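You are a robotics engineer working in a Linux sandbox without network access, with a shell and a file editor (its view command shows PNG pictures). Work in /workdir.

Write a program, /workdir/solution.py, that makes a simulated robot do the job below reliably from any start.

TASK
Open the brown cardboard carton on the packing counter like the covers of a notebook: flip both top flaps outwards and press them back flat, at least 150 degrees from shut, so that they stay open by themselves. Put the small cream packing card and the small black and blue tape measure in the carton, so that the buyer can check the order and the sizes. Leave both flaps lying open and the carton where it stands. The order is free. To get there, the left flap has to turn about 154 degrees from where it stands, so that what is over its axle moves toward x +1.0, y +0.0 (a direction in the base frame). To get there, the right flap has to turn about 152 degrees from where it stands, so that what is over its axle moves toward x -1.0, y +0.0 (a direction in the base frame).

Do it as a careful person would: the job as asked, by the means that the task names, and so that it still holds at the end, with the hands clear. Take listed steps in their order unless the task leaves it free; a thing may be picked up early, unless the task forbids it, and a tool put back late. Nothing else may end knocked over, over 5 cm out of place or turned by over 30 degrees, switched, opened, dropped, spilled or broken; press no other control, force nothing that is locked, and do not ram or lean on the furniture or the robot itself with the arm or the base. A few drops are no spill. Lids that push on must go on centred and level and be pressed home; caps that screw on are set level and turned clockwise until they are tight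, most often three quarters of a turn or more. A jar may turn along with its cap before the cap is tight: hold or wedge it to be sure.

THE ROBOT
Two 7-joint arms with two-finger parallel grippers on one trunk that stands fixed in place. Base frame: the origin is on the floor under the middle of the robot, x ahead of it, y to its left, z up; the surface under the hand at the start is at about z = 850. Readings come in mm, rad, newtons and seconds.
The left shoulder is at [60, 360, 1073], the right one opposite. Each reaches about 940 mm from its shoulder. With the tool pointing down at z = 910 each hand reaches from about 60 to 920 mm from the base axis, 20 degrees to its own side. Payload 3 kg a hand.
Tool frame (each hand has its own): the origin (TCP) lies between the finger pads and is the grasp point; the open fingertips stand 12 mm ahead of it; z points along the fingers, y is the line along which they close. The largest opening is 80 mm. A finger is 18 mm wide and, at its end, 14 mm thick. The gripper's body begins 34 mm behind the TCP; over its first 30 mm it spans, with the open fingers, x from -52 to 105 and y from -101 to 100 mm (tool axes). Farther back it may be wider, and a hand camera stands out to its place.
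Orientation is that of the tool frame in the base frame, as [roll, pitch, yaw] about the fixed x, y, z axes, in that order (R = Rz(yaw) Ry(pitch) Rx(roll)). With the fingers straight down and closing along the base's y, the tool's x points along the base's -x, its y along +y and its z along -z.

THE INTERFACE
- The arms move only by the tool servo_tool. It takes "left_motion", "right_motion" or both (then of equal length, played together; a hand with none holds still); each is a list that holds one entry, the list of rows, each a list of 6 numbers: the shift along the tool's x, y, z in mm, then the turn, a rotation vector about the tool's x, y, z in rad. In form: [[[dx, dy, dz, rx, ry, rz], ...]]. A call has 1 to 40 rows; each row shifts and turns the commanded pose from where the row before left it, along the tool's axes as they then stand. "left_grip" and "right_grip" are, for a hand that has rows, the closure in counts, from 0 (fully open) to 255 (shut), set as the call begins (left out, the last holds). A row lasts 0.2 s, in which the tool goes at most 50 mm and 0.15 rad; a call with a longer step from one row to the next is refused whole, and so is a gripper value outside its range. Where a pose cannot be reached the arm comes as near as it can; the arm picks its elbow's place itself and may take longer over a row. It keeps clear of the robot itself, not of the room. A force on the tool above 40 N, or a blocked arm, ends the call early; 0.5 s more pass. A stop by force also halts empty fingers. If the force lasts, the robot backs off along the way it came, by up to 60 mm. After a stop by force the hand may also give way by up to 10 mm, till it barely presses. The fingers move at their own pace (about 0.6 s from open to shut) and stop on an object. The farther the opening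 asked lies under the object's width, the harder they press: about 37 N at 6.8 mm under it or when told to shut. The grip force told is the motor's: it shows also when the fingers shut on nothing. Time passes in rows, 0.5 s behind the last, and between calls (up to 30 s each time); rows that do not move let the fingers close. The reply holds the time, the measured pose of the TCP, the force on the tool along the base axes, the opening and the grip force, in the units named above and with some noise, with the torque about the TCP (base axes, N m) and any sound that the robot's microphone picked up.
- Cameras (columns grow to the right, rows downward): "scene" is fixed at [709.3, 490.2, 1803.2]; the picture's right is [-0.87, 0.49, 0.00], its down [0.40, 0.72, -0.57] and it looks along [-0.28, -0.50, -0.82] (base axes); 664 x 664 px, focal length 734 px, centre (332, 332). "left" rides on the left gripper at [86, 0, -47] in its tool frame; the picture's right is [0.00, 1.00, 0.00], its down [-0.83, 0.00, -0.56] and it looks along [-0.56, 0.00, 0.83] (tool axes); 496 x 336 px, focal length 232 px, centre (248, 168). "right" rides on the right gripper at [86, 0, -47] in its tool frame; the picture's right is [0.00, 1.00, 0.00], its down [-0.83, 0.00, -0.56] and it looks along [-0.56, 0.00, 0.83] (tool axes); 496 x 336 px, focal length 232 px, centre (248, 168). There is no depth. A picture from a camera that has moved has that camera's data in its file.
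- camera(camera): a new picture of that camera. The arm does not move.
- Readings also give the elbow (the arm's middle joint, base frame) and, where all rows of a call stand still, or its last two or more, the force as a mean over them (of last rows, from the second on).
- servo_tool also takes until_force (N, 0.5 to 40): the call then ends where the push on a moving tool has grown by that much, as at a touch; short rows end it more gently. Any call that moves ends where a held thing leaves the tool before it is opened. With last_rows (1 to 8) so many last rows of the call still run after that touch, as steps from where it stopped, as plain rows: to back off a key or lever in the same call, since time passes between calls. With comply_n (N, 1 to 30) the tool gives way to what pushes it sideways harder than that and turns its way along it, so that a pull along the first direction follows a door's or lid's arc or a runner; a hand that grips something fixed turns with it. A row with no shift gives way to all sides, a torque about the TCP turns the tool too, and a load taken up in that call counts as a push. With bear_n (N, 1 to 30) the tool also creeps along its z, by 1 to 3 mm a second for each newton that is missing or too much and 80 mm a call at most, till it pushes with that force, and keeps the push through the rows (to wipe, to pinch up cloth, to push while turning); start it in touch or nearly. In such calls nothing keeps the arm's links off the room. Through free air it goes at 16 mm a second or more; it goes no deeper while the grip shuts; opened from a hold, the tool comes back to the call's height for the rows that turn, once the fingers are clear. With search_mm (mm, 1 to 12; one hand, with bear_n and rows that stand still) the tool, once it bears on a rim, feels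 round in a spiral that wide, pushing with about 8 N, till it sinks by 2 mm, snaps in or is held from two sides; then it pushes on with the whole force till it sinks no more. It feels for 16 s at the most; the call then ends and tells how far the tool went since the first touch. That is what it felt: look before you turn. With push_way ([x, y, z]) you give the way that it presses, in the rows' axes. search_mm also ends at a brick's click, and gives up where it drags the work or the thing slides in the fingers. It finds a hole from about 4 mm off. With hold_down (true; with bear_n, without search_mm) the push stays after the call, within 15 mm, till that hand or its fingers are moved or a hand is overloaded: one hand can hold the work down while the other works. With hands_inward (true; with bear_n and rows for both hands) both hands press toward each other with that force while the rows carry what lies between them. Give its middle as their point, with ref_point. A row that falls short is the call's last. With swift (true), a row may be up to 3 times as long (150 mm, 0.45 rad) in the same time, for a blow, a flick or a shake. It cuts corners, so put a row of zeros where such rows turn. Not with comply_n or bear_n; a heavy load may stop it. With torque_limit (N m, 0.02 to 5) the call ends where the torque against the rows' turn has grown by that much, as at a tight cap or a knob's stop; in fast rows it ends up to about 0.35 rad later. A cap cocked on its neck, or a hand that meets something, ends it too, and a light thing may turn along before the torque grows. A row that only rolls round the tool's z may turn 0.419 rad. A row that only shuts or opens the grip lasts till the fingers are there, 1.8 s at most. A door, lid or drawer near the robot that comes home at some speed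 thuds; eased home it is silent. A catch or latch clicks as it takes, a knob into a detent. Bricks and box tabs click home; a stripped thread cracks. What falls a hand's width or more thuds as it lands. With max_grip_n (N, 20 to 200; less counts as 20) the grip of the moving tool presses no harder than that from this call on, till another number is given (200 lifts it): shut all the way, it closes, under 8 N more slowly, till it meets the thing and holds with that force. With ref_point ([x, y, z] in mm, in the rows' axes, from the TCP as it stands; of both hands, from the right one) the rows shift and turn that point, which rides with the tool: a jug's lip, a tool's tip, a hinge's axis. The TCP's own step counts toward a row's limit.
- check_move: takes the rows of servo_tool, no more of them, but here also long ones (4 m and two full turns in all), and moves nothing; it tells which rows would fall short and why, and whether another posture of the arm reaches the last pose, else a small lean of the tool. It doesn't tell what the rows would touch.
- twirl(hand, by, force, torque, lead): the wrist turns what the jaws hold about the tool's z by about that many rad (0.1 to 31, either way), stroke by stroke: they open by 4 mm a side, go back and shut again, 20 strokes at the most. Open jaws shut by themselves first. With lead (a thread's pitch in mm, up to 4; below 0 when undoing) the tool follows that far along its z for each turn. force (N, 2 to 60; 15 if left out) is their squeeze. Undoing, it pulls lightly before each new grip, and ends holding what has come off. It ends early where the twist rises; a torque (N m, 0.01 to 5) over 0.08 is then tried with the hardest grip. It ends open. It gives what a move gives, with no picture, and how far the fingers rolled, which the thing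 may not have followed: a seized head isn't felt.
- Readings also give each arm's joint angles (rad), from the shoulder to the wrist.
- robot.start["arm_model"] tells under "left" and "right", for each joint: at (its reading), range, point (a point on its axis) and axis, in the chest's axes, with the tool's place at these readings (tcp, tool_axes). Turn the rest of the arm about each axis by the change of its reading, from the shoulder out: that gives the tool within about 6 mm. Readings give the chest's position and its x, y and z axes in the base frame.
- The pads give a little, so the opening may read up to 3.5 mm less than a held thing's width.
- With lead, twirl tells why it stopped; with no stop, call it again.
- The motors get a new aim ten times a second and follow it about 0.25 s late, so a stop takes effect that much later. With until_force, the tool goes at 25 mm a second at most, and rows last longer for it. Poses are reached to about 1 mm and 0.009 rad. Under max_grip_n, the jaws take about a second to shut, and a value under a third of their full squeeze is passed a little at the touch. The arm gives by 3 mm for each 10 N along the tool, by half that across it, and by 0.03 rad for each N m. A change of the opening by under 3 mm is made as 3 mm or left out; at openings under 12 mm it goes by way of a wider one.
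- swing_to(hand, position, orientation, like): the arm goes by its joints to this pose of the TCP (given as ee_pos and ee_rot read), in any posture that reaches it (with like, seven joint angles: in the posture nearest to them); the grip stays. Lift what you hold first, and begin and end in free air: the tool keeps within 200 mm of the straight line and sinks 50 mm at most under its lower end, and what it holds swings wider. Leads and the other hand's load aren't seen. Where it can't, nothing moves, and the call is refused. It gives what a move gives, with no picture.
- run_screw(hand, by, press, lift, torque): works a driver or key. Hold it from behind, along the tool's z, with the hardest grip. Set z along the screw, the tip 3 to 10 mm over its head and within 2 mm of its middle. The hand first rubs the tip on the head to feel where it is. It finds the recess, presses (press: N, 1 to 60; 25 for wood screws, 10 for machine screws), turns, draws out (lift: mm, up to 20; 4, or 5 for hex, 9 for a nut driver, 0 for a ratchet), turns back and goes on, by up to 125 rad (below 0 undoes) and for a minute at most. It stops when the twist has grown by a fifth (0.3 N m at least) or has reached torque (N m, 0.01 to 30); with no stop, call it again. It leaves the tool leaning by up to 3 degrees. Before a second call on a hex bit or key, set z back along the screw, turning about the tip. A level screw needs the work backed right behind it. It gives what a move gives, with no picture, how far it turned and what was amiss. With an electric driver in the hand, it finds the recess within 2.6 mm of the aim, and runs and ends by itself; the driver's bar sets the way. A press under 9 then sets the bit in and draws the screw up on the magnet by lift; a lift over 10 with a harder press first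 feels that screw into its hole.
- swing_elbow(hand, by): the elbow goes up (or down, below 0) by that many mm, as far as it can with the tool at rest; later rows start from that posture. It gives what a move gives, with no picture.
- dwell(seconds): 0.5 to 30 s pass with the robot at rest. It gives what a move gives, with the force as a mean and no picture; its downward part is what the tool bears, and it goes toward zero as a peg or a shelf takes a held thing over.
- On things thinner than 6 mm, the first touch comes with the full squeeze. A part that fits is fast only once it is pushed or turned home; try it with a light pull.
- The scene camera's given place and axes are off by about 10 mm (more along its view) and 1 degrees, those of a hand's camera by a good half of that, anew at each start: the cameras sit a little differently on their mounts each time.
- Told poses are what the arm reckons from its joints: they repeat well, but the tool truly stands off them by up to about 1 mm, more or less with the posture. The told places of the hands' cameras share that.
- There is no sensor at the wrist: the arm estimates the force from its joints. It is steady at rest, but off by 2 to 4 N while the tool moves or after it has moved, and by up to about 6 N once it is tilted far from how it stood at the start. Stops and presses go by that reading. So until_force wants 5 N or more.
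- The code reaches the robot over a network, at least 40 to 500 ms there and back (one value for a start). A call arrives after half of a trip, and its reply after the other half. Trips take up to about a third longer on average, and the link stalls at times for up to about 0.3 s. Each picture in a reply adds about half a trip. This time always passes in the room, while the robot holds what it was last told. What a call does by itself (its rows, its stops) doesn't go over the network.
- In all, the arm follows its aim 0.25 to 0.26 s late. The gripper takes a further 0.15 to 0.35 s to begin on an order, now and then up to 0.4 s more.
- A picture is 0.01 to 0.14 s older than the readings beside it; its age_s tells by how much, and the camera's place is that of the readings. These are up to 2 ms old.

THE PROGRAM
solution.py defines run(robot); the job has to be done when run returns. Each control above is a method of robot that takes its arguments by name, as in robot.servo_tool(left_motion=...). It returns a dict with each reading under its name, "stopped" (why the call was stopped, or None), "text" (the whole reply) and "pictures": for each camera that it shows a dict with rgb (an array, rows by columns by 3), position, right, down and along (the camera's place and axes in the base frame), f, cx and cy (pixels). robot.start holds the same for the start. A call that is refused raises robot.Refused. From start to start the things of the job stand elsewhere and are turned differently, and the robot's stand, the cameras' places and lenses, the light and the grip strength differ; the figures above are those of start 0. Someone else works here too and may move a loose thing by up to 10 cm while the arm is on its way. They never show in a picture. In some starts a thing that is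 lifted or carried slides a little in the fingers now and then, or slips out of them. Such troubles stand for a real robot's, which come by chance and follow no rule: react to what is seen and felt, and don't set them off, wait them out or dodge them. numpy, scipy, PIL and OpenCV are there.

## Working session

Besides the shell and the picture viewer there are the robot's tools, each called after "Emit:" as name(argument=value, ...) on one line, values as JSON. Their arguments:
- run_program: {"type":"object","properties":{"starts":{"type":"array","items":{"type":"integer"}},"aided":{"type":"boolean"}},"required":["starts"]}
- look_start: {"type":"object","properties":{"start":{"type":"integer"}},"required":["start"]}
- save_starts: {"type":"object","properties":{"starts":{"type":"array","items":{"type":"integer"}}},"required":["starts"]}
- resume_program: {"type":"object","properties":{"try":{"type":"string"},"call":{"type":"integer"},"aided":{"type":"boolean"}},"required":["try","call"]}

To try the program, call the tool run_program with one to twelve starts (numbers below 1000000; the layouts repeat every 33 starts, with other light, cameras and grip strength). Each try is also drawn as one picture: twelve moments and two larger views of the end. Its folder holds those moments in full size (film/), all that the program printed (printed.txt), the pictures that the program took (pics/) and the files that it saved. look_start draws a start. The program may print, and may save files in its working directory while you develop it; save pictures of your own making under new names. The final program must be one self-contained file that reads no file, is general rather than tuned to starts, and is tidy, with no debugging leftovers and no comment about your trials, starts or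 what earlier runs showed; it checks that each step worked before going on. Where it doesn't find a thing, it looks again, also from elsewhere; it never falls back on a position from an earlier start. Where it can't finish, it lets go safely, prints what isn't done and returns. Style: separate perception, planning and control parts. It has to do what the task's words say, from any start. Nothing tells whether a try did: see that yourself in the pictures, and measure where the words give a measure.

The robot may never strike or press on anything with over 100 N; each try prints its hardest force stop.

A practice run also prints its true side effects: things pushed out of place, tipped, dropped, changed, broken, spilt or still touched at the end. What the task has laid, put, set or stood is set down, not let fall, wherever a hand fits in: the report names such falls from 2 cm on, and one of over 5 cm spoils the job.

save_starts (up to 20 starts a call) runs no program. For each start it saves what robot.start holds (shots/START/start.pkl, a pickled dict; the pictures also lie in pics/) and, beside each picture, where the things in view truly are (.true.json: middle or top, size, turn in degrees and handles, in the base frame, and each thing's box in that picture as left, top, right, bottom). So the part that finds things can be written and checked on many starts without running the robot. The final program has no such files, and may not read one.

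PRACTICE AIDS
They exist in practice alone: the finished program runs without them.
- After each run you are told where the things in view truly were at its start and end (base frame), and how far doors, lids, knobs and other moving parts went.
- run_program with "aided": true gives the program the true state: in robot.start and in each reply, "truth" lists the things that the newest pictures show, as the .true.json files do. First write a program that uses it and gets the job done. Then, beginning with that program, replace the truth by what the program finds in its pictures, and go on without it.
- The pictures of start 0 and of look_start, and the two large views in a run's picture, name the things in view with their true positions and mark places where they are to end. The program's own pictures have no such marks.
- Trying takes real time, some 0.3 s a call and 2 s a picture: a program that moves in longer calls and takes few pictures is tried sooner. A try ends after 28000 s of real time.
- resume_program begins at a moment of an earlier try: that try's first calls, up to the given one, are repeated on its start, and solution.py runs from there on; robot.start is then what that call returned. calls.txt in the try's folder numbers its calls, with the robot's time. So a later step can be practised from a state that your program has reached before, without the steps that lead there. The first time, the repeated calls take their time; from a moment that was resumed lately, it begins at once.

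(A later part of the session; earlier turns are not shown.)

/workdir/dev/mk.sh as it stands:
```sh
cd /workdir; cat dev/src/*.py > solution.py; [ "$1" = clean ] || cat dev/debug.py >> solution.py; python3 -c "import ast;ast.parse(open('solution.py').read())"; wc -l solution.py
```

```bash
cd /workdir; cat dev/src/30_control.py dev/src/40_job.py dev/debug.py
```

```text
# ======================================================================================
# Control
# ======================================================================================

FAST, SLOW, GENTLE = 40.0, 15.0, 5.0    # mm a row
GUARD = 12.0                            # N; a push that ends a move near things


def rows_along(path, step, angle):
    poses = path[:1] + in_steps(path, step, angle)
    return [[float(value) for value in (*a.local(b.position), *a.turn_to(b))] for a, b in zip(poses, poses[1:])]


def grip_counts(opening):
    return int(round(255 * (1 - opening / WIDE)))


class Arms:
    """The two arms and their cameras."""

    def __init__(self, robot):
        self.robot, self.state = robot, robot.start
        self.lenses = {hand: Lens() for hand in HANDS}
        chest = np.array(robot.start["chest position"])
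        self.shoulders = {hand: chest + robot.start["arm_model"][hand]["point"][0] for hand in HANDS}

    def pose(self, hand):
        return Pose(np.array(self.state[hand + "_ee_pos"], float),
                    Rotation.from_euler("xyz", self.state[hand + "_ee_rot"]).as_matrix())

    def opening(self, hand):
        return float(self.state[hand + "_gripper_width"])

    def view(self, hand, reply):
        return View(reply["pictures"][hand], hand, self.opening(hand), self.lenses[hand])

    def look(self, hand):
        return self.view(hand, self.robot.camera(camera=hand))

    def can_follow(self, hand, path):
        rows = rows_along([self.pose(hand)] + path, 1000.0, 2.0)
        try:
            return "would fall short" not in self.robot.check_move(**{hand + "_motion": [rows]})["text"]
        except self.robot.Refused:
            return False

    def servo(self, **arguments):
        """One call of the servo; gives why it was stopped, or None."""
        try:
            self.state = self.robot.servo_tool(**arguments)
        except self.robot.Refused as refusal:
            raise Setback(f"a move was refused: {refusal}") from refusal
        return self.state["stopped"]

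    def feel(self, hand, path, step, opening=None, **options):
        """Follow a path as far as the tool gets; gives why it was stopped, or None."""
        rows = rows_along([self.pose(hand)] + path, step, 0.13)
        if opening is not None:
            options[hand + "_grip"] = grip_counts(opening)
        for first in range(0, len(rows), 40):
            stopped = self.servo(**{hand + "_motion": [rows[first:first + 40]]}, **options)
            if stopped:
                return stopped
        return None

    def move(self, hand, path, step=FAST, opening=None, **options):
        stopped = self.feel(hand, path, step, opening, **options)
        if stopped or self.pose(hand).distance(path[-1]) > 15:
            raise Setback(stopped or f"the {hand} hand fell short")

    def move_both(self, goals):
        """Take both hands, with shut fingers, straight to poses in free air, as near as they get."""
        rows = {hand: rows_along([self.pose(hand), goal], FAST, 0.13)[:40] for hand, goal in goals.items()}
        count = max(len(part) for part in rows.values())
        self.servo(**{hand + "_motion": [part + [[0.0] * 6] * (count - len(part))] for hand, part in rows.items()},
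                   **{hand + "_grip": grip_counts(SHUT) for hand in goals})

    def swing(self, hand, goal):
        try:
            self.state = self.robot.swing_to(hand=hand, position=goal.position.tolist(),
                                             orientation=Rotation.from_matrix(goal.axes).as_euler("xyz").tolist())
        except self.robot.Refused as refusal:
            raise Setback(f"a swing was refused: {refusal}") from refusal

    def grip(self, hand, opening):
        self.servo(**{hand + "_motion": [[[0.0] * 6] * 3], hand + "_grip": grip_counts(opening)})

    def drag(self, hand, start, end, force):
        """From just above a surface: press down on it, and keep pressing through the move from `start` to `end`."""
        push = {"bear_n": force, "push_way": (-UP @ start.axes).tolist()}
        stopped = self.servo(**{hand + "_motion": [[[0.0] * 6] * 6]}, **push)
        sunk = (self.pose(hand).position - start.position) * UP
        if stopped or abs(sunk[2]) > 12:
            raise Setback(stopped or "the fingers did not bear on the card")
        self.move(hand, [end.shifted(sunk)], 8.0, **push)

    def set_down(self, hand, goal):
        """Lower what the hand holds till it touches, which is expected at `goal`."""
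        self.move(hand, [goal.shifted(18 * UP)], SLOW)
        for _ in range(4):
            before = self.pose(hand).position[2]
            self.feel(hand, [goal.shifted(-6 * UP)], 2.0, until_force=6)
            height = self.pose(hand).position[2]
            if height < goal.position[2] + 2 or height > before - 1.5:
                return


# ======================================================================================
# The job
# ======================================================================================

TRIES = 5


class Job:
    def __init__(self, robot):
        self.arms, self.scene, self.tries = Arms(robot), None, Counter()
        self.expected = {"tape": None, "card": None}

    def do(self):
        self.survey()
        while steps := [step for step in self.steps_left() if self.tries[step[0]] < TRIES]:
            name, action = steps[0]
            self.tries[name] += 1
            try:
                action()
            except Setback as setback:
                print(f"{name}: {setback}")
            self.stand_back()
            self.take_stock()

    def steps_left(self):
        """What is still to do, in the order to do it: names and actions."""
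        scene, carton = self.scene, self.scene.carton
        tape_side = np.sign(carton.local(scene.tape.middle)[0]) if scene.tape else 0
        sides = sorted((-1, 1), key=lambda side: (carton.angle(side) < deg(30), side == tape_side))
        flaps = [(f"open the {'far' if side > 0 else 'near'} flap", lambda side=side: self.open_flap(side))
                 for side in sides if carton.angle(side) < FLAP_OPEN]
        tape = [] if scene.tape and carton.holds(scene.tape) else [("put the tape measure in", self.put_tape)]
        card = [] if scene.card and carton.holds(scene.card) else [("put the card in", self.put_card)]
        return flaps[:-1] + tape + flaps[-1:] + card

    # ---- Looking

    def views_from(self, pairs):
        views = []
        for goals in pairs:
            self.arms.move_both(goals)
            views += [self.arms.look(hand) for hand in HANDS]
        return views

    def tour(self, x, y, number):
        """Pictures of the whole counter; each number takes them from other places."""
        shift = number * np.array([-20.0, 45.0 * (-1) ** number, -10.0])
        return self.views_from(survey_poses(x, y, shift) + [watch_poses(x, y)])

    def survey(self):
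        views = [self.arms.view(hand, self.arms.state) for hand in HANDS] + self.views_from([first_poses()])
        for number in range(3):
            patches = brown_patches(views)
            middle = np.mean([self.arms.pose(hand).position for hand in HANDS], axis=0) + 150 * AHEAD
            views = views[:4] + self.tour(*(patches[0] if patches else middle)[:2], number)
            self.arms.lenses = calibrate(views)
            counter, carton = find_counter(views), find_carton(views)
            if counter and carton:
                scene = self.scene = Scene(*counter, carton, np.empty((0, 3)))
                scene.tape, scene.card = find_tape(views, scene), find_card(views, scene)
                scene.clutter = columns_under(find_clutter(views, *counter), scene)
                return
        raise Setback("the carton and the counter were not found")

    def take_stock(self):
        """Look at the carton from where the hands wait, and further afield if something is missing."""
        scene, views = self.scene, [self.arms.look(hand) for hand in HANDS]
        for number in range(3):
            carton = find_carton(views, scene.carton)
            if carton:
                scene.carton = carton
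                scene.tape = find_tape(views, scene, scene.tape or self.expected["tape"]) or scene.tape
                scene.card = find_card(views, scene, scene.card or self.expected["card"]) or scene.card
            if carton and scene.tape and scene.card or self.tries["look round"] >= 2 * TRIES:
                return
            self.tries["look round"] += 1
            views = self.tour(scene.carton.x, scene.carton.y, number)

    def see_carton(self, hand):
        carton = find_carton([self.arms.look(hand)], self.scene.carton)
        if carton is None:
            raise Setback("the carton is not where it was")
        self.scene.carton = carton

    def see_tape(self, hand):
        self.scene.tape = find_tape([self.arms.look(hand)], self.scene, self.scene.tape)
        if self.scene.tape is None:
            raise Setback("the tape measure is not where it was")

    def see_card(self, hand, expected=None):
        self.scene.card = find_card([self.arms.look(hand)], self.scene, expected or self.scene.card)
        if self.scene.card is None:
            raise Setback("the card is not where it was")

    # ---- Getting about

    def choose(self, plans, load=None):
        """The best of these plans that the arm can follow, and the way to its start."""
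        arms = self.arms
        for plan in ranked(plans, {hand: arms.pose(hand) for hand in HANDS}, arms.shoulders)[:30]:
            opening = plan.opening if load is None else arms.opening(plan.hand)
            for route in routes(self.scene, arms.pose(plan.hand), plan.start, opening, load):
                if arms.can_follow(plan.hand, route + plan.path[1:]):
                    return plan, route
        raise Setback("there is no room for the hand, or no arm reaches")

    def approach(self, plans, see):
        """Go to the start of the best plan and look from there, till what is seen leaves the plan as it is."""
        plan, route = self.choose(plans())
        for _ in range(4):
            hand = plan.hand
            self.arms.move(hand, route, opening=plan.opening)
            see(hand)
            plan, route = self.choose(plan for plan in plans() if plan.hand == hand)
            if self.arms.pose(hand).distance(plan.start) < 25:
                self.arms.move(hand, route, SLOW, plan.opening)
                return plan
        raise Setback("things keep moving")

    def stand_back(self):
        """Take both hands up and aside, to where they watch the carton."""
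        arms = self.arms
        for hand, goal in watch_poses(self.scene.carton.x, self.scene.carton.y).items():
            for _ in range(3):
                if arms.pose(hand).distance(goal) < 40:
                    break
                try:
                    if arms.pose(hand).position[2] < 1000:
                        self.back_out(hand)
                    ways = routes(self.scene, arms.pose(hand), goal, arms.opening(hand))
                    route = next((way for way in ways if arms.can_follow(hand, way)), None)
                    if route:
                        arms.move(hand, route)
                    else:
                        arms.move(hand, [arms.pose(hand).shifted(max(0, 1200 - arms.pose(hand).position[2]) * UP)])
                        arms.swing(hand, goal)
                except Setback as setback:
                    print(f"stand back: {setback}")
            if arms.opening(hand) > 5:
                arms.grip(hand, SHUT)

    def back_out(self, hand):
        pose = self.arms.pose(hand)
        clear = pose.shifted(-20 * pose.axes[:, 2])
        self.arms.move(hand, [clear, clear.shifted(60 * UP)], SLOW)

    # ---- The steps

    def open_flap(self, side):
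        plan = self.approach(lambda: flap_plans(self.scene, side), self.see_carton)
        _, near, dip, hook, swing, flat, away = plan.legs
        arms, hand = self.arms, plan.hand
        arms.move(hand, near)
        arms.move(hand, dip, GENTLE, until_force=GUARD)
        arms.move(hand, hook, GENTLE)
        arms.move(hand, swing, 18.0)
        arms.move(hand, flat, GENTLE)
        self.scene.carton = self.scene.carton.with_angle(side, deg(165))
        arms.move(hand, away)

    def put_tape(self):
        scene, arms = self.scene, self.arms
        if scene.tape is None or max(scene.carton.angle(-1), scene.carton.angle(1)) < deg(120):
            raise Setback("the tape measure is not in sight, or the carton is shut")
        pick = self.approach(lambda: tape_grasps(scene), self.see_tape)
        hand, tape, grasp = pick.hand, scene.tape, pick.legs[1][0]
        scene.tape = None
        self.expected["tape"] = tape
        try:
            arms.move(hand, [grasp], SLOW, until_force=GUARD)
            arms.grip(hand, SHUT)
            self.check_tape(hand)
            arms.move(hand, [grasp.shifted(12 * UP), pick.start], SLOW)
            place, route = self.choose(tape_places(scene, pick, tape), grasp.local(tape.hull()))
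            arms.move(hand, route, 30.0)
            self.check_tape(hand)
            self.expected["tape"] = place.goal
            arms.set_down(hand, place.legs[1][0])
        except Setback:
            self.put_back(pick, grasp, arms.opening(hand) > 20 and arms.opening(hand) < pick.opening - 4)
            raise
        arms.grip(hand, pick.opening)
        arms.move(hand, place.legs[2], SLOW)

    def check_tape(self, hand):
        if self.arms.opening(hand) < TAPE_THICKNESS - 10:
            raise Setback("the tape measure is not in the fingers")

    def put_back(self, pick, pose, holding):
        """Let go safely: set what the hand still holds down where it was taken from."""
        arms, hand = self.arms, pick.hand
        if holding and arms.pose(hand).distance(pose) > 6:
            arms.move(hand, next(routes(self.scene, arms.pose(hand), pose.shifted(60 * UP), WIDE), [pick.start]))
            arms.set_down(hand, pose)
        arms.grip(hand, pick.opening)

    def put_card(self):
        scene, arms = self.scene, self.arms
        if scene.card is None or min(scene.carton.angle(-1), scene.carton.angle(1)) < deg(120):
            raise Setback("the card is not in sight, or the carton is not open")
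        pick = self.slide_card()
        hand, (card, skew) = pick.hand, pick.goal
        _, under, lift, away = pick.legs
        scene.card = None
        self.expected["card"] = card
        arms.move(hand, under, 8.0, until_force=GUARD)
        arms.move(hand, lift, GENTLE)
        arms.grip(hand, SHUT)
        try:
            arms.move(hand, away, 25.0)
            place, route = self.choose(card_places(scene, hand, skew), held_card(arms.pose(hand), skew))
            arms.move(hand, route, 30.0)
        except Setback:
            self.put_back(pick, lift[0], True)
            raise
        self.expected["card"] = place.goal
        if not card_in_fingers(arms.look(hand)):
            print("put the card in: the card does not show in the fingers")
        _, down, out, leave = place.legs
        arms.move(hand, [down[0].shifted(18 * UP)], SLOW)
        arms.feel(hand, down, 2.0, until_force=5)
        arms.grip(hand, WIDE)
        arms.move(hand, out, GENTLE)
        arms.move(hand, leave)

    def slide_card(self):
        """Slide the card till it overhangs the counter's edge; gives the plan to scoop it up, begun."""
        scene, arms = self.scene, self.arms
        station, _ = self.choose(card_stations(scene))
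        hand, (goal, skew) = station.hand, station.goal
        for _ in range(8):
            card = scene.card
            if -3 < card.x - goal.x < 4 and abs(card.y - goal.y) < 8 and abs(card.yaw) < deg(5):
                pick, route = self.choose([card_scoop(scene, card, hand, skew)])
                arms.move(hand, route, opening=WIDE)
                return pick
            stroke = self.approach(lambda: card_strokes(scene, goal, [hand]), self.see_card)
            _, touch, end, away = stroke.legs
            arms.move(hand, [touch[0].shifted(15 * UP)], 25.0)
            arms.move(hand, touch, GENTLE)
            arms.drag(hand, touch[0], end[0], 7.0)
            arms.move(hand, [end[0].shifted(6 * UP)] + away, 25.0)
            self.see_card(hand, stroke.goal)
        raise Setback("the card does not slide to the edge")


def run(robot):
    job = Job(robot)
    try:
        job.do()
    except Setback as setback:
        print(f"Stopped: {setback}")
    left = [name for name, _ in job.steps_left()] if job.scene else ["all of the job"]
    print("Not done: " + ", ".join(left) if left else "Done.")


# ---- dev only
import time as _time, os as _os
np.set_printoptions(precision=1, suppress=True, linewidth=200)
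_LOG=open('log.txt','w'); _TR={}; _N=Counter()
def _log(*a): print(*a,file=_LOG,flush=True)
class _Robot:
    def __init__(s,r): s.r=r; s.start=r.start; s.Refused=r.Refused; s.note(r.start); s.t=0
    def note(s,rep):
        t=rep.get('truth')
        if t:
            for x in (t.get('things',t) if isinstance(t,dict) else t): _TR[x['name']]=x
    def __getattr__(s,name):
        def call(**k):
            rep=getattr(s.r,name)(**k); s.note(rep); _N[name]+=1
            if name=='check_move':
                if 'fall short' in rep['text']: _log('      check',rep['text'][:150].replace('\n',' '))
            elif name!='camera':
                hs=[h for h in HANDS if h+'_motion' in k or k.get('hand')==h]
                if len(hs)==1:
                    h=hs[0]; _log('      %5.1f %s'%(rep['time'],h[0]),len(k.get(h+'_motion',[[]])[0]),np.array(rep[h+'_ee_pos']),'F',rep[h+'_ft_force'],'w',rep[h+'_gripper_width'],'q',np.array(rep[h+'_joint angles']),'ez',rep[h+'_elbow'][2],(rep['stopped'] or '')[:110],*[x for x in rep if 'sound' in x and rep[x]])
            return rep
        return call
def _T(k):
    r=[t for n,t in _TR.items() if k in n]; return r[0] if r else None
def _wrap(name):
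    f=globals()[name]
    def g(views,*a):
        t0=_time.time(); r=f(views,*a); s=''
        if r and name=='find_carton':
            s=np.array([r.x,r.y,*np.degrees([r.yaw,r.plus_angle,r.minus_angle])]); t=_T('carton')
            if t: s=f"{s} err {np.array([r.x-t['centre'][0],r.y-t['centre'][1],np.degrees(folded(r.yaw-deg(t['yaw'])))])} true {_T('left flap')['now']} {_T('right flap')['now']}"
        elif r:
            t=_T('packing card' if name=='find_card' else 'tape measure'); s=f"{r.middle} {np.degrees(r.yaw):.0f} {getattr(r,'upright','')}"
            if t: s+=f" err {np.array([*(r.middle-t['centre']),np.degrees(folded(r.yaw-deg(t['yaw']+90*(name=='find_card'))))])}"
        _log('   ',name,len(views),s or None,'%.1fs'%(_time.time()-t0)); return r
    globals()[name]=g
for _n in ('find_carton','find_card','find_tape'): _wrap(_n)
_choose=Job.choose
def _c(self,plans,load=None):
    t0=_time.time(); p,r=_choose(self,plans,load); _log('    plan',p.hand,p.start.position,'z',np.round(p.start.axes[:,2],2).tolist(),'cost %.0f room %.0f open %.0f'%(p.cost,p.room,p.opening),'%.1fs'%(_time.time()-t0)); return p,r
Job.choose=_c
for _n in ('open_flap','put_tape','put_card','take_stock'):
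    def _mk(n,f):
        def g(self,*a):
            _log(n,*a)
            try: return f(self,*a)
            except Setback as e: _log('  SETBACK',e); raise
        return g
    setattr(Job,_n,_mk(_n,getattr(Job,_n)))
_cif=card_in_fingers
def card_in_fingers(v):
    r=_cif(v); t=_T('packing card'); s=''
    if t:
        tool=Pose(v.told.position-v.told.axes@CAMERA_AXES.T@CAMERA_PLACE,v.told.axes@CAMERA_AXES.T); s=tool.local(np.array(t['centre'])),held_card(None,-SCOOP_SKEW).mean(0)
    _log('    in fingers',r,s); return r
_run=run
def run(robot):
    t0=_time.time(); _run(_Robot(robot)); _log('END',dict(_N),'%.0fs'%(_time.time()-t0))
```

```bash
cd /workdir; sh dev/mk.sh
```

```text
1369 solution.py
```

Emit:
run_program(starts=[0], aided=true)

```text
start 0: the program ran to its end; ended at 227 s after 132 calls; force stops 0; side effects: packing card was let fall 3 cm into its place; picture: runs/014_start0/film.png
truly, at the start (base frame, mm): left flap middle [582.0, 100.0, 952.0], turned to 10.8 degrees (shut 0.0, open 170.0); right flap middle [458.0, 100.0, 954.0], turned to 12.9 degrees (shut 0.0, open 170.0); packing card middle [410.0, -320.0, 850.0], turned -90.0 degrees; unsealed red-marked Brivenn t-shirt carton middle [520.0, 100.0, 895.0], turned -180.0 degrees; tape measure middle [413.0, 384.0, 883.0], turned -16.0 degrees; rubber stamp middle [580.0, -230.0, 889.0], turned -90.0 degrees; lid middle [800.0, 200.0, 1060.0], turned -90.0 degrees; bagged t-shirt middle [518.0, 98.0, 917.0]; ink pad middle [760.0, -220.0, 858.0], turned -90.0 degrees
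truly, at the end (base frame, mm): left flap middle [695.0, 100.0, 951.0], turned to 169.6 degrees (shut 0.0, open 170.0); right flap middle [345.0, 100.0, 955.0], turned to 166.0 degrees (shut 0.0, open 170.0); packing card middle [518.0, 124.0, 930.0], turned 45.0 degrees; unsealed red-marked Brivenn t-shirt carton middle [519.0, 100.0, 895.0], turned -180.0 degrees; tape measure middle [413.0, 384.0, 883.0], turned -16.0 degrees; rubber stamp middle [580.0, -230.0, 889.0], turned -90.0 degrees
truly, parts that move: left flap turns from 0 (shut) to 170 (open) degrees: 10.8 at the start, 10.8 to 169.6 on the way, 169.6 at the end; right flap turns from 0 (shut) to 170 (open) degrees: 12.9 at the start, -0 to 166 on the way, 166 at the end; cash box key turns from 0 (shut) to 90 (open) degrees: 0 at the start, 0 to 0 on the way, 0 at the end; cash box lid turns from 0 (shut) to 105 (open) degrees: -0 at the start, -0 to -0 on the way, -0 at the end; top packing counter drawer slides from 0 (shut) to 488 (open) mm: 0 at the start, 0 to 0 on the way, 0 at the end
put the tape measure in: the tape measure is not where it was
put the tape measure in: the tape measure is not where it was
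put the tape measure in: the tape measure is not where it was
put the tape measure in: the tape measure is not where it was
put the tape measure in: the tape measure is not where it was
Not done: put the tape measure in
```

```bash
cd /workdir; cat runs/014_start0/log.txt | cut -c1-220; ls runs/014_start0/pics | head -80
```

```text
    find_carton 12 [521.4 100.1  -0.1   9.1  12.5] err [ 1.4  0.1 -0.1] true 10.8 12.9 0.4s
    find_tape 12 [414.7 385.3 881.7] 164 True err [ 1.7  1.3 -1.3  0.2] 1.7s
    find_card 12 [ 410.4 -320.4  850.5] -0  err [ 0.4 -0.4  0.5 -0.2] 0.2s
open_flap 1
    plan right [ 504.5  100.1 1074.5] z [0.5, -0.0, -0.87] cost 97 room 40 open 0 9.3s
       33.0 r 27 [ 505.6  100.3 1073.5] F [-0.8, 1.9, -0.5] w 0.0 q [ 0.8  0.1  0.1  2.  -0.6  0.8 -1.9] ez 1373.9 
    find_carton 1 [521.   98.3  -0.2  11.6  13.6] err [ 1.  -1.7 -0.2] true 10.8 12.9 0.1s
    plan right [ 505.    98.3 1079.4] z [0.5, -0.0, -0.87] cost 97 room 40 open 0 0.6s
       35.2 r 1 [ 504.2   98.1 1079.3] F [-1.1, 1.2, -0.8] w 0.0 q [ 0.8  0.1  0.1  2.  -0.6  0.8 -1.9] ez 1376.1 
       36.5 r 3 [505.1  98.4 994.6] F [-1.3, 0.1, -1.5] w 0.0 q [ 0.8  0.2  0.   2.1 -0.7  0.6 -1.7] ez 1360.0 
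       38.9 r 8 [505.8  98.5 959.4] F [0.3, 0.9, -1.5] w 0.0 q [ 0.9  0.3 -0.   2.1 -0.8  0.6 -1.7] ez 1349.8 
       40.4 r 4 [521.1  97.8 959.5] F [-1.7, 0.4, -2.2] w 0.0 q [ 0.8  0.3 -0.   2.  -0.8  0.5 -1.7] ez 1347.0 
       44.9 r 19 [694.1  96.9 983.7] F [-1.6, 1.5, -0.8] w 0.0 q [ 0.7  0.6 -0.1  1.6 -1.   0.5 -1.7] ez 1284.1 
       46.2 r 3 [699.1  98.8 971.9] F [-0.8, 0.7, -0.8] w 0.0 q [ 0.7  0.6 -0.1  1.6 -1.   0.5 -1.7] ez 1276.2 
       47.5 r 3 [ 700.3   98.  1061.7] F [-0.9, 1.4, -2.4] w 0.0 q [ 0.7  0.5 -0.   1.5 -0.9  0.6 -1.9] ez 1305.1 
       53.8 r 27 [ 435.9 -199.  1293.5] F [-1.1, -0.3, -1.0] w 0.0 q [ 0.6 -0.4 -0.2  1.9  0.   1.7 -0.5] ez 1395.1 
take_stock
    find_carton 2 [524.4 100.4  -0.  167.3   1.1] err [ 2.4  0.4 -0. ] true 167.5 -0.0 0.1s
    find_tape 2 [414.1 385.2 883.1] 165 True err [1.1 1.2 0.1 0.6] 0.0s
    find_card 2 [ 409.8 -320.   850.5] -1  err [-0.2  0.   0.5 -0.5] 0.0s
put_tape
    plan left [389.3 392.  983.1] z [0.33, -0.09, -0.94] cost 72 room 15 open 54 0.7s
       60.3 l 17 [388.7 393.3 982.6] F [-0.3, 1.3, 0.7] w 54.0 q [-0.5 -0.8  0.5  3.   0.8  0.6 -1. ] ez 1350.0 
    find_tape 1 None 0.1s
  SETBACK the tape measure is not where it was
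       62.7 l 6 [ 381.7  394.5 1061.9] F [0.1, 1.7, 1.3] w 54.0 q [-0.6 -1.   0.4  2.9  0.7  0.9 -0.9] ez 1308.8 
       66.6 l 15 [ 440.9  396.7 1294.3] F [-0.4, 1.1, 0.7] w 54.0 q [-0.5 -0.5  0.3  1.9  0.2  1.7 -1.2] ez 1390.1 
       68.3 l 3 [ 440.8  396.8 1294.4] F [-0.5, 1.2, 0.6] w 0.0 q [-0.5 -0.5  0.3  1.9  0.2  1.7 -1.2] ez 1390.3 
take_stock
    find_carton 2 [524.6 100.4  -0.  167.3   0.9] err [ 2.6  0.4 -0. ] true 167.5 -0.0 0.1s
    find_tape 2 [414.1 385.6 883.8] 165 True err [1.1 1.6 0.8 0.6] 0.2s
    find_card 2 [ 410.3 -320.1  850.5] -0  err [ 0.3 -0.1  0.5 -0.2] 0.0s
put_tape
    plan left [389.4 392.4 983.7] z [0.33, -0.09, -0.94] cost 72 room 16 open 54 1.0s
       74.5 l 17 [387.6 393.6 983.6] F [0.4, 1.5, 1.3] w 53.8 q [-0.5 -0.8  0.5  3.   0.8  0.6 -1. ] ez 1349.0 
    find_tape 1 None 0.1s
  SETBACK the tape measure is not where it was
       76.8 l 6 [ 381.1  395.5 1062.6] F [-0.2, 1.1, 0.4] w 53.8 q [-0.6 -1.   0.4  2.9  0.6  0.9 -0.9] ez 1309.0 
       80.7 l 15 [ 441.8  396.6 1293.6] F [-0.8, 0.1, 0.7] w 53.8 q [-0.5 -0.5  0.3  1.9  0.2  1.7 -1.2] ez 1389.9 
       82.6 l 3 [ 441.9  396.8 1293.6] F [0.0, 1.1, 0.0] w 0.0 q [-0.5 -0.5  0.3  1.9  0.2  1.8 -1.2] ez 1390.9 
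take_stock
    find_carton 2 [524.6 100.2  -0.1 167.1   1. ] err [ 2.6  0.2 -0.1] true 167.5 -0.0 0.1s
    find_tape 2 [414.1 385.3 883.6] 165 True err [1.1 1.3 0.6 0.7] 0.2s
    find_card 2 [ 410.3 -320.   850.5] -0  err [ 0.3  0.   0.5 -0.1] 0.0s
put_tape
    plan left [389.4 392.1 983.6] z [0.33, -0.09, -0.94] cost 72 room 15 open 54 0.9s
       88.5 l 17 [388.8 392.3 984.2] F [0.0, 1.0, 0.9] w 54.2 q [-0.5 -0.8  0.5  3.   0.8  0.6 -1. ] ez 1350.0 
    find_tape 1 None 0.1s
  SETBACK the tape measure is not where it was
       91.0 l 6 [ 382.9  393.7 1062.4] F [-1.0, 2.6, 0.6] w 54.2 q [-0.6 -1.   0.4  2.9  0.6  0.9 -0.9] ez 1310.9 
       95.0 l 15 [ 439.5  397.3 1294.3] F [0.0, 1.0, 0.1] w 54.2 q [-0.5 -0.5  0.3  1.9  0.2  1.7 -1.2] ez 1390.0 
       97.0 l 3 [ 439.4  397.4 1294.4] F [0.1, 0.9, 0.1] w 0.0 q [-0.5 -0.5  0.3  1.9  0.2  1.7 -1.2] ez 1390.0 
take_stock
    find_carton 2 [524.5 100.3  -0.  167.2   1.1] err [ 2.5  0.3 -0. ] true 167.5 -0.0 0.1s
    find_tape 2 [414.2 385.5 883.9] 165 True err [1.2 1.5 0.9 0.6] 0.2s
    find_card 2 [ 410.  -320.1  850.5] -0  err [-0.  -0.1  0.5 -0.5] 0.0s
put_tape
    plan left [389.4 392.3 983.8] z [0.33, -0.09, -0.94] cost 72 room 16 open 54 0.9s
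      103.1 l 17 [388.7 392.8 984. ] F [-0.3, 2.3, 0.1] w 54.0 q [-0.5 -0.8  0.5  3.   0.8  0.6 -1. ] ez 1349.9 
    find_tape 1 None 0.1s
  SETBACK the tape measure is not where it was
      105.5 l 6 [ 382.3  395.1 1062.4] F [0.5, 2.1, 0.5] w 54.0 q [-0.6 -1.   0.4  2.9  0.6  0.9 -0.9] ez 1310.1 
      109.4 l 15 [ 441.3  396.6 1293.2] F [0.3, 0.8, 0.0] w 54.0 q [-0.5 -0.5  0.3  1.9  0.2  1.7 -1.2] ez 1391.1 
      111.8 l 3 [ 441.2  396.5 1293.3] F [0.5, 0.8, 0.3] w 0.0 q [-0.5 -0.5  0.3  1.9  0.2  1.7 -1.2] ez 1389.9 
take_stock
    find_carton 2 [524.7 100.4  -0.1 167.4   0.8] err [ 2.7  0.4 -0.1] true 167.5 -0.0 0.0s
    find_tape 2 [414.3 385.7 883.8] 165 True err [1.3 1.7 0.8 0.8] 0.1s
    find_card 2 [ 410.6 -320.   850.5] -0  err [ 0.6 -0.   0.5 -0.1] 0.0s
put_tape
    plan left [389.6 392.4 983.7] z [0.33, -0.09, -0.94] cost 72 room 15 open 54 0.6s
      117.7 l 17 [389.3 394.1 984.1] F [-0.9, 1.1, -0.1] w 54.0 q [-0.5 -0.8  0.5  3.   0.8  0.6 -1. ] ez 1350.0 
    find_tape 1 None 0.1s
  SETBACK the tape measure is not where it was
      120.0 l 6 [ 383.1  395.3 1062.9] F [-0.6, 1.6, -0.5] w 54.0 q [-0.6 -1.   0.4  2.9  0.6  0.9 -0.9] ez 1311.0 
      123.9 l 15 [ 440.5  397.  1294.6] F [-0.3, 0.9, 0.1] w 54.0 q [-0.5 -0.5  0.3  1.9  0.2  1.8 -1.2] ez 1391.0 
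      126.1 l 3 [ 440.3  397.1 1294.7] F [-0.2, 0.9, 0.2] w 0.0 q [-0.5 -0.5  0.3  1.9  0.2  1.8 -1.2] ez 1391.0 
take_stock
    find_carton 2 [524.6 100.3  -0.  167.2   1. ] err [ 2.6  0.3 -0. ] true 167.5 -0.0 0.1s
    find_tape 2 [414.1 385.6 883.7] 165 True err [1.1 1.6 0.7 0.7] 0.2s
    find_card 2 [ 410.8 -320.2  850.5] 0  err [ 0.8 -0.2  0.5  0.4] 0.0s
open_flap -1
    plan left [ 542.9  100.2 1063.4] z [-0.5, 0.0, -0.87] cost 20 room 40 open 0 0.8s
      131.9 l 19 [ 543.9  100.3 1063.8] F [0.9, 1.0, 0.5] w 0.0 q [-0.3  0.4  0.8  1.6 -0.   1.7  0.6] ez 1338.0 
    find_carton 1 [523.8 100.9   0.  158.1   0.6] err [1.8 0.9 0. ] true 167.5 -0.0 0.0s
    plan left [ 542.1  100.9 1063.4] z [-0.5, -0.0, -0.87] cost 20 room 40 open 0 0.5s
      133.4 l 1 [ 541.2  100.9 1063.1] F [0.1, 1.6, -0.3] w 0.0 q [-0.3  0.4  0.8  1.6 -0.   1.7  0.6] ez 1340.0 
      134.8 l 3 [541.9 100.6 978.1] F [-0.2, 0.4, 1.4] w 0.0 q [-0.2  0.5  0.7  1.8 -0.1  1.5  0.6] ez 1322.0 
      136.8 l 7 [542.2 100.6 943.7] F [1.1, 2.0, 2.5] w 0.0 q [-0.2  0.5  0.7  1.8 -0.1  1.4  0.6] ez 1312.1 
      138.2 l 3 [528.7 101.4 944.1] F [2.4, 0.6, 0.2] w 0.0 q [-0.2  0.5  0.7  1.9 -0.1  1.4  0.6] ez 1323.0 
      142.9 l 20 [357.4 101.5 993.3] F [0.7, 1.1, 0.4] w 0.0 q [-0.3  0.1  0.9  2.2  0.3  1.6  0.4] ez 1382.0 
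      144.6 l 5 [345.7 100.7 972.1] F [0.7, 0.5, -0.4] w 0.0 q [-0.3  0.1  0.9  2.3  0.3  1.5  0.4] ez 1382.0 
      146.0 l 3 [ 345.1  100.1 1061.8] F [1.3, 1.7, -0.2] w 0.0 q [-0.3 -0.1  0.8  2.2  0.4  1.7  0.4] ez 1393.1 
      150.7 l 19 [ 439.   398.2 1293.9] F [0.3, 1.7, 0.8] w 0.0 q [-0.4 -0.5  0.2  1.9  0.1  1.7 -1.2] ez 1391.9 
take_stock
    find_carton 2 [520.  100.6  -0.1 168.5 166.4] err [ 1.   0.6 -0.1] true 169.5 166.0 0.1s
    find_tape 2 [414.  385.1 881.7] 165 True err [ 1.   1.1 -1.3  1.2] 0.0s
    find_card 2 [ 409.8 -320.2  850.5] -0  err [-0.2 -0.2  0.5 -0.4] 0.0s
put_card
    plan right [ 266.4 -245.2  948.7] z [0.53, -0.77, -0.37] cost 30 room 5 open 80 4.1s
    plan right [ 432.  -320.3  979.4] z [-0.5, 0.0, -0.87] cost 0 room 20 open 80 0.4s
      159.5 r 21 [ 432.1 -321.2  980.2] F [-0.8, -1.2, -0.2] w 79.7 q [ 0.3 -0.1 -0.2  2.4  0.   1.4  0.1] ez 1394.0 
    find_card 1 [ 409.9 -319.7  850.5] -0  err [-0.1  0.3  0.5 -0.1] 0.0s
    plan right [ 432.1 -319.7  979.4] z [-0.5, 0.0, -0.87] cost 0 room 20 open 80 0.5s
      161.1 r 1 [ 433.  -319.4  978.7] F [-0.4, -0.7, -0.7] w 79.7 q [ 0.3 -0.1 -0.2  2.4  0.   1.4  0.1] ez 1393.9 
      162.6 r 4 [ 432.1 -319.9  884.8] F [-0.1, -1.5, -1.2] w 79.7 q [ 0.3  0.1 -0.2  2.4  0.1  1.1  0. ] ez 1378.3 
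      164.1 r 4 [ 431.8 -320.1  869.2] F [-0.4, -1.7, -0.5] w 79.7 q [ 0.3  0.1 -0.2  2.4  0.1  1.1  0. ] ez 1374.1 
      166.0 r 6 [ 432.2 -319.9  865.7] F [-2.3, -1.4, 5.4] w 79.7 q [ 0.3  0.2 -0.2  2.4  0.1  1.1  0. ] ez 1373.0 
      169.9 r 16 [ 327.4 -261.4  865.5] F [2.0, -4.8, 9.1] w 79.7 q [ 0.4 -0.1 -0.1  2.7  0.2  1.   0.2] ez 1394.1 
      171.8 r 6 [ 324.4 -259.7  977.4] F [-1.0, -2.1, -1.1] w 79.7 q [ 0.4 -0.4 -0.1  2.7  0.1  1.3  0.2] ez 1397.9 
    find_card 1 [ 317.  -267.6  850.5] 1  err [-0.   0.4  0.5  0.4] 0.0s
    plan right [ 339.2 -267.   979.4] z [-0.5, -0.01, -0.87] cost 0 room 38 open 80 0.3s
      173.3 r 1 [ 339.9 -267.2  979. ] F [0.0, -1.1, -1.0] w 79.7 q [ 0.4 -0.3 -0.1  2.6  0.1  1.3  0.2] ez 1399.0 
    find_card 1 [ 316.6 -267.5  850.5] 2  err [-0.4  0.5  0.5  0.6] 0.0s
    plan right [ 338.8 -266.9  979.4] z [-0.5, -0.01, -0.87] cost 0 room 38 open 80 0.3s
      174.8 r 1 [ 338.9 -266.8  979. ] F [-0.7, -1.2, 0.5] w 79.7 q [ 0.4 -0.3 -0.1  2.6  0.1  1.3  0.2] ez 1399.0 
      176.3 r 4 [ 338.2 -267.4  884.5] F [-0.7, -2.2, -1.6] w 79.7 q [ 0.4 -0.1 -0.1  2.7  0.1  1.1  0.1] ez 1395.1 
      177.8 r 4 [ 339.6 -266.6  869.6] F [-1.6, -1.0, -0.7] w 79.7 q [ 0.4 -0.1 -0.1  2.7  0.1  1.   0.1] ez 1393.0 
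      179.7 r 6 [ 339.5 -266.3  865.9] F [-3.5, -2.6, 7.0] w 79.4 q [ 0.4 -0.  -0.1  2.7  0.1  1.   0.1] ez 1391.9 
      180.9 r 2 [ 327.5 -261.   865.4] F [1.8, -2.7, 4.5] w 79.7 q [ 0.4 -0.1 -0.1  2.7  0.2  1.   0.2] ez 1394.1 
      182.8 r 6 [ 324.8 -259.4  977.8] F [-0.9, -1.1, -1.4] w 79.7 q [ 0.4 -0.4 -0.1  2.7  0.1  1.3  0.2] ez 1398.1 
    find_card 1 [ 306.2 -262.1  850.5] 1  err [ 0.2 -0.1  0.5  0.5] 0.0s
    plan right [ 268.5 -247.4  948.7] z [0.53, -0.76, -0.37] cost 0 room 4 open 80 0.5s
      188.1 r 20 [ 268.7 -247.9  948.5] F [-0.5, 0.7, -1.6] w 79.7 q [ 0.6 -0.4  0.6  3.  -0.8  1.3  0.6] ez 1391.8 
      193.1 r 14 [ 297.2 -246.8  870.5] F [-1.4, 1.0, -3.9] w 79.7 q [ 0.5  0.1  0.6  2.9 -1.1  1.3  0.9] ez 1383.0 
      194.8 r 5 [ 297.4 -247.9  892.8] F [-0.7, -0.3, -3.2] w 79.7 q [ 0.5 -0.   0.6  2.9 -1.   1.3  0.8] ez 1390.9 
      196.7 r 3 [ 297.8 -247.7  893.4] F [-1.6, 0.6, -2.0] w 0.0 q [ 0.5 -0.   0.6  2.9 -1.   1.3  0.8] ez 1392.0 
      198.9 r 7 [ 343.1 -246.5 1028.1] F [-1.0, 1.4, -3.0] w 0.0 q [ 0.5 -0.5  0.5  2.9 -0.9  1.3  0.3] ez 1383.8 
    plan right [ 506.3   94.4 1064.2] z [0.5, 0.66, -0.56] cost 25 room 26 open 80 3.1s
      205.6 r 23 [ 507.2   93.7 1063. ] F [-0.4, 0.5, -2.5] w 0.0 q [-0.1  0.3  0.8  1.9 -2.9 -0.1  0.1] ez 1361.0 
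    in fingers True (array([-18.1,  -1. ,  37.1]), array([-17.2,   0. ,  34. ]))
      207.4 r 4 [ 506.1   94.3 1012.8] F [-0.2, 0.3, -2.6] w 0.0 q [-0.2  0.4  1.   2.  -2.7  0.1 -0.2] ez 1340.1 
      210.2 r 10 [506.5  94.9 994.5] F [1.5, 0.6, 0.3] w 0.0 q [-0.3  0.5  1.   2.  -2.6  0.1 -0.4] ez 1323.8 
      212.3 r 3 [506.2  94.8 993.8] F [-0.7, 1.8, -1.2] w 79.9 q [-0.3  0.5  1.   2.  -2.6  0.1 -0.4] ez 1323.8 
      214.7 r 8 [520.1  69.6 983.2] F [-0.6, 0.0, -3.0] w 79.9 q [-0.4  0.6  1.1  2.1 -2.6  0.2 -0.6] ez 1305.9 
      216.1 r 3 [ 521.6   69.  1093.1] F [0.5, 1.4, -2.6] w 79.9 q [-0.4  0.3  1.   2.  -2.3 -0.1 -0.6] ez 1362.1 
      223.9 r 27 [ 435.4 -196.2 1293.9] F [-1.3, -1.2, -0.2] w 79.9 q [-1.5  0.7  2.4  1.9 -0.4  1.8 -0.1] ez 1350.1 
      226.2 r 3 [ 435.4 -196.  1293.9] F [0.2, -1.2, -0.2] w 0.0 q [-1.5  0.7  2.4  1.9 -0.4  1.8 -0.1] ez 1350.1 
take_stock
    find_carton 2 [519.9 100.1  -0.1 168.9 167.1] err [ 0.9  0.1 -0.1] true 169.6 166.0 0.0s
    find_tape 2 [414.  384.9 881. ] 165 True err [ 1.   0.9 -2.   0.9] 0.0s
    find_card 2 [515.4 122.6 929.5] -46  err [-2.6 -1.4 -0.5 -1.4] 0.0s
END {'servo_tool': 70, 'camera': 38, 'check_move': 24} 360s
000_left.json
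000_left.png
000_right.json
000_right.png
000_scene.json
000_scene.png
002_left.json
002_left.png
003_right.json
003_right.png
005_left.json
005_left.png
006_right.json
006_right.png
009_left.json
009_left.png
010_right.json
010_right.png
013_left.json
013_left.png
014_right.json
014_right.png
016_left.json
016_left.png
017_right.json
017_right.png
022_right.json
022_right.png
036_left.json
036_left.png
037_right.json
037_right.png
041_left.json
041_left.png
047_left.json
047_left.png
048_right.json
048_right.png
052_left.json
052_left.png
058_left.json
058_left.png
059_right.json
059_right.png
063_left.json
063_left.png
069_left.json
069_left.png
070_right.json
070_right.png
074_left.json
074_left.png
080_left.json
080_left.png
081_right.json
081_right.png
085_left.json
085_left.png
091_left.json
091_left.png
092_right.json
092_right.png
096_left.json
096_left.png
109_left.json
109_left.png
110_right.json
110_right.png
115_right.json
115_right.png
124_right.json
124_right.png
127_right.json
127_right.png
136_right.json
136_right.png
147_right.json
147_right.png
157_left.json
157_left.png
```

View /workdir/runs/014_start0/film.png

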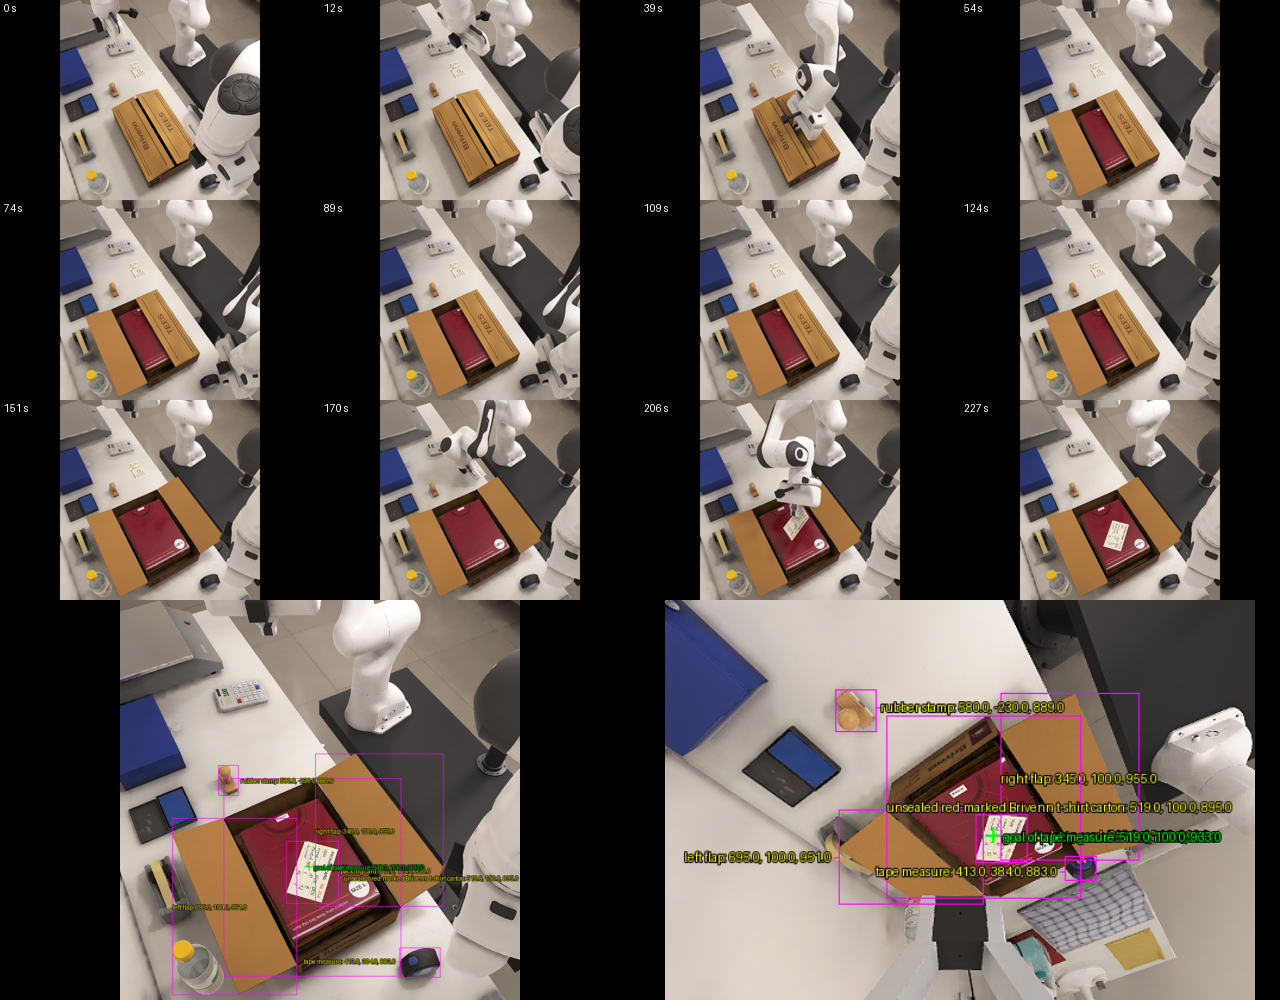

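```bash
cd /workdir; cat dev/t1.py | head -50; cat dev/vis.py; cat runs/014_start0/pics/041_left.json; head -30 runs/014_start0/calls.txt | cut -c1-200; ls runs/014_start0
```

```text
import glob,time,sys,pickle
exec(''.join(open(f).read() for f in sorted(glob.glob('src/[012]*.py'))))
np.set_printoptions(precision=1,suppress=True,linewidth=200)
def T(tr,k): return [t for n,t in tr.items() if k in n][0]
def cerr(c,tr):
    if c is None: return None
    t=T(tr,'carton'); l=np.array(T(tr,'left flap')['pivot'])-T(tr,'right flap')['pivot']; yaw=np.arctan2(l[1],l[0])
    return np.array([c.x-t['centre'][0],c.y-t['centre'][1],np.degrees(c.yaw-yaw),np.degrees(c.plus_angle),np.degrees(c.minus_angle)])
def oerr(c,t,off=0):
    return c and np.array([*(c.middle-t['centre']),np.degrees(folded(c.yaw-deg(t['yaw']+off)))])
def loadsurvey(d):
    out,tr=pickle.load(open(d+'/survey.pkl','rb'))
    if len(out[0])==2: out=[(c,r['pictures'][c],80) for c,r in out]
    return [View(p,c,o,Lens()) for c,p,o in out],tr
if __name__=='__main__':
  for d in sorted(glob.glob('../runs/013_*')+glob.glob('../runs/008_*')):
    views,tr=loadsurvey(d); t0=time.time()
    c0=find_carton(views[:4]); e0=find_counter(views[:4]); t1=time.time()
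    m=calibrate(views); t2=time.time()
    c=find_carton(views); e=find_counter(views); K=T(tr,'packing card'); sc=Scene(*e,c,None); t3=time.time()
    k=find_card(views,sc); t4=time.time(); t=find_tape(views,sc); t5=time.time()
    print(d[8:],np.diff([t0,t1,t2,t3,t4,t5]),'first',cerr(c0,tr),e0 and np.array(e0)-K['centre'][0],'edge',np.array(e)-K['centre'][0])
    print('   carton',cerr(c,tr),'%.2f'%fit_carton(views,c)[1],'card',oerr(k,K,90),k and '%.2f'%fit_card(views,k)[1],'tape',oerr(t,T(tr,'tape measure')),t and (t.upright,'%.2f'%fit_tape(views,[black_or_blue(v) for v in views],t)[1]))
import json,numpy as np,cv2,glob,pickle
from PIL import Image
def load(path):
    j=json.load(open(path[:-4]+'.json')); p={k:(np.array(v) if isinstance(v,list) else v) for k,v in j.items()}
    p['rgb']=np.array(Image.open(path).convert('RGB')); return p
def proj(p,P):
    d=np.asarray(P,float)-p['position']; z=d@p['along']
    return np.stack([p['cx']+p['f']*(d@p['right'])/z,p['cy']+p['f']*(d@p['down'])/z],-1)
def back(p,uv,z):
    uv=np.asarray(uv,float); d=p['along']+(uv[...,:1]-p['cx'])/p['f']*p['right']+(uv[...,1:]-p['cy'])/p['f']*p['down']
    return p['position']+d*((z-p['position'][2])/d[...,2:])
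def rect(p,x0,x1,y0,y1,z,s=2):
    X,Y=np.meshgrid(np.arange(x1,x0,-s),np.arange(y1,y0,-s),indexing='ij')
    uv=proj(p,np.stack([X,Y,X*0+z],-1)).astype(np.float32)-.5
    return cv2.remap(p['rgb'],uv[...,0],uv[...,1],cv2.INTER_LINEAR)
def sheet(ims,cols,out,scale=1):
    ims=[np.array(Image.open(i).convert('RGB')) if isinstance(i,str) else i for i in ims]
    ims=[cv2.resize(i,None,fx=scale,fy=scale,interpolation=cv2.INTER_AREA if scale<1 else cv2.INTER_CUBIC) for i in ims]
    h=max(i.shape[0] for i in ims); w=max(i.shape[1] for i in ims); r=(len(ims)+cols-1)//cols
    S=np.zeros((r*h,cols*w,3),np.uint8)
    for k,i in enumerate(ims):
        if i.ndim==2: i=np.dstack([i]*3)
        S[k//cols*h:k//cols*h+i.shape[0],k%cols*w:k%cols*w+i.shape[1]]=i
    Image.fromarray(S).save(out)
{"position": [295.3, 418.8, 997.5], "right": [0.2648, 0.9643, 0.0036], "down": [0.5614, -0.1572, 0.8125], "along": [0.7841, -0.2132, -0.5829], "f": 231.8, "cx": 248.0, "cy": 168.0, "age_s": 0.073}1 1.9 s servo_tool
2 2.1 s camera
3 2.4 s camera
4 4.7 s servo_tool
5 4.9 s camera
6 5.2 s camera
7 8.4 s servo_tool
8 8.6 s camera
9 9.0 s camera
10 11.6 s servo_tool
11 11.7 s camera
12 12.1 s camera
13 14.3 s servo_tool
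14 14.5 s camera
15 14.8 s camera
16 26.8 s check_move
17 33.0 s servo_tool
18 33.1 s camera
19 33.6 s check_move
20 35.2 s servo_tool
21 36.5 s servo_tool
22 38.9 s servo_tool
23 40.4 s servo_tool
24 44.9 s servo_tool
25 46.2 s servo_tool
26 47.5 s servo_tool
27 47.7 s check_move
28 53.8 s servo_tool
29 54.0 s camera
30 54.3 s camera
calls.txt
film
film.png
log.txt
pics
printed.txt
solution.py
```

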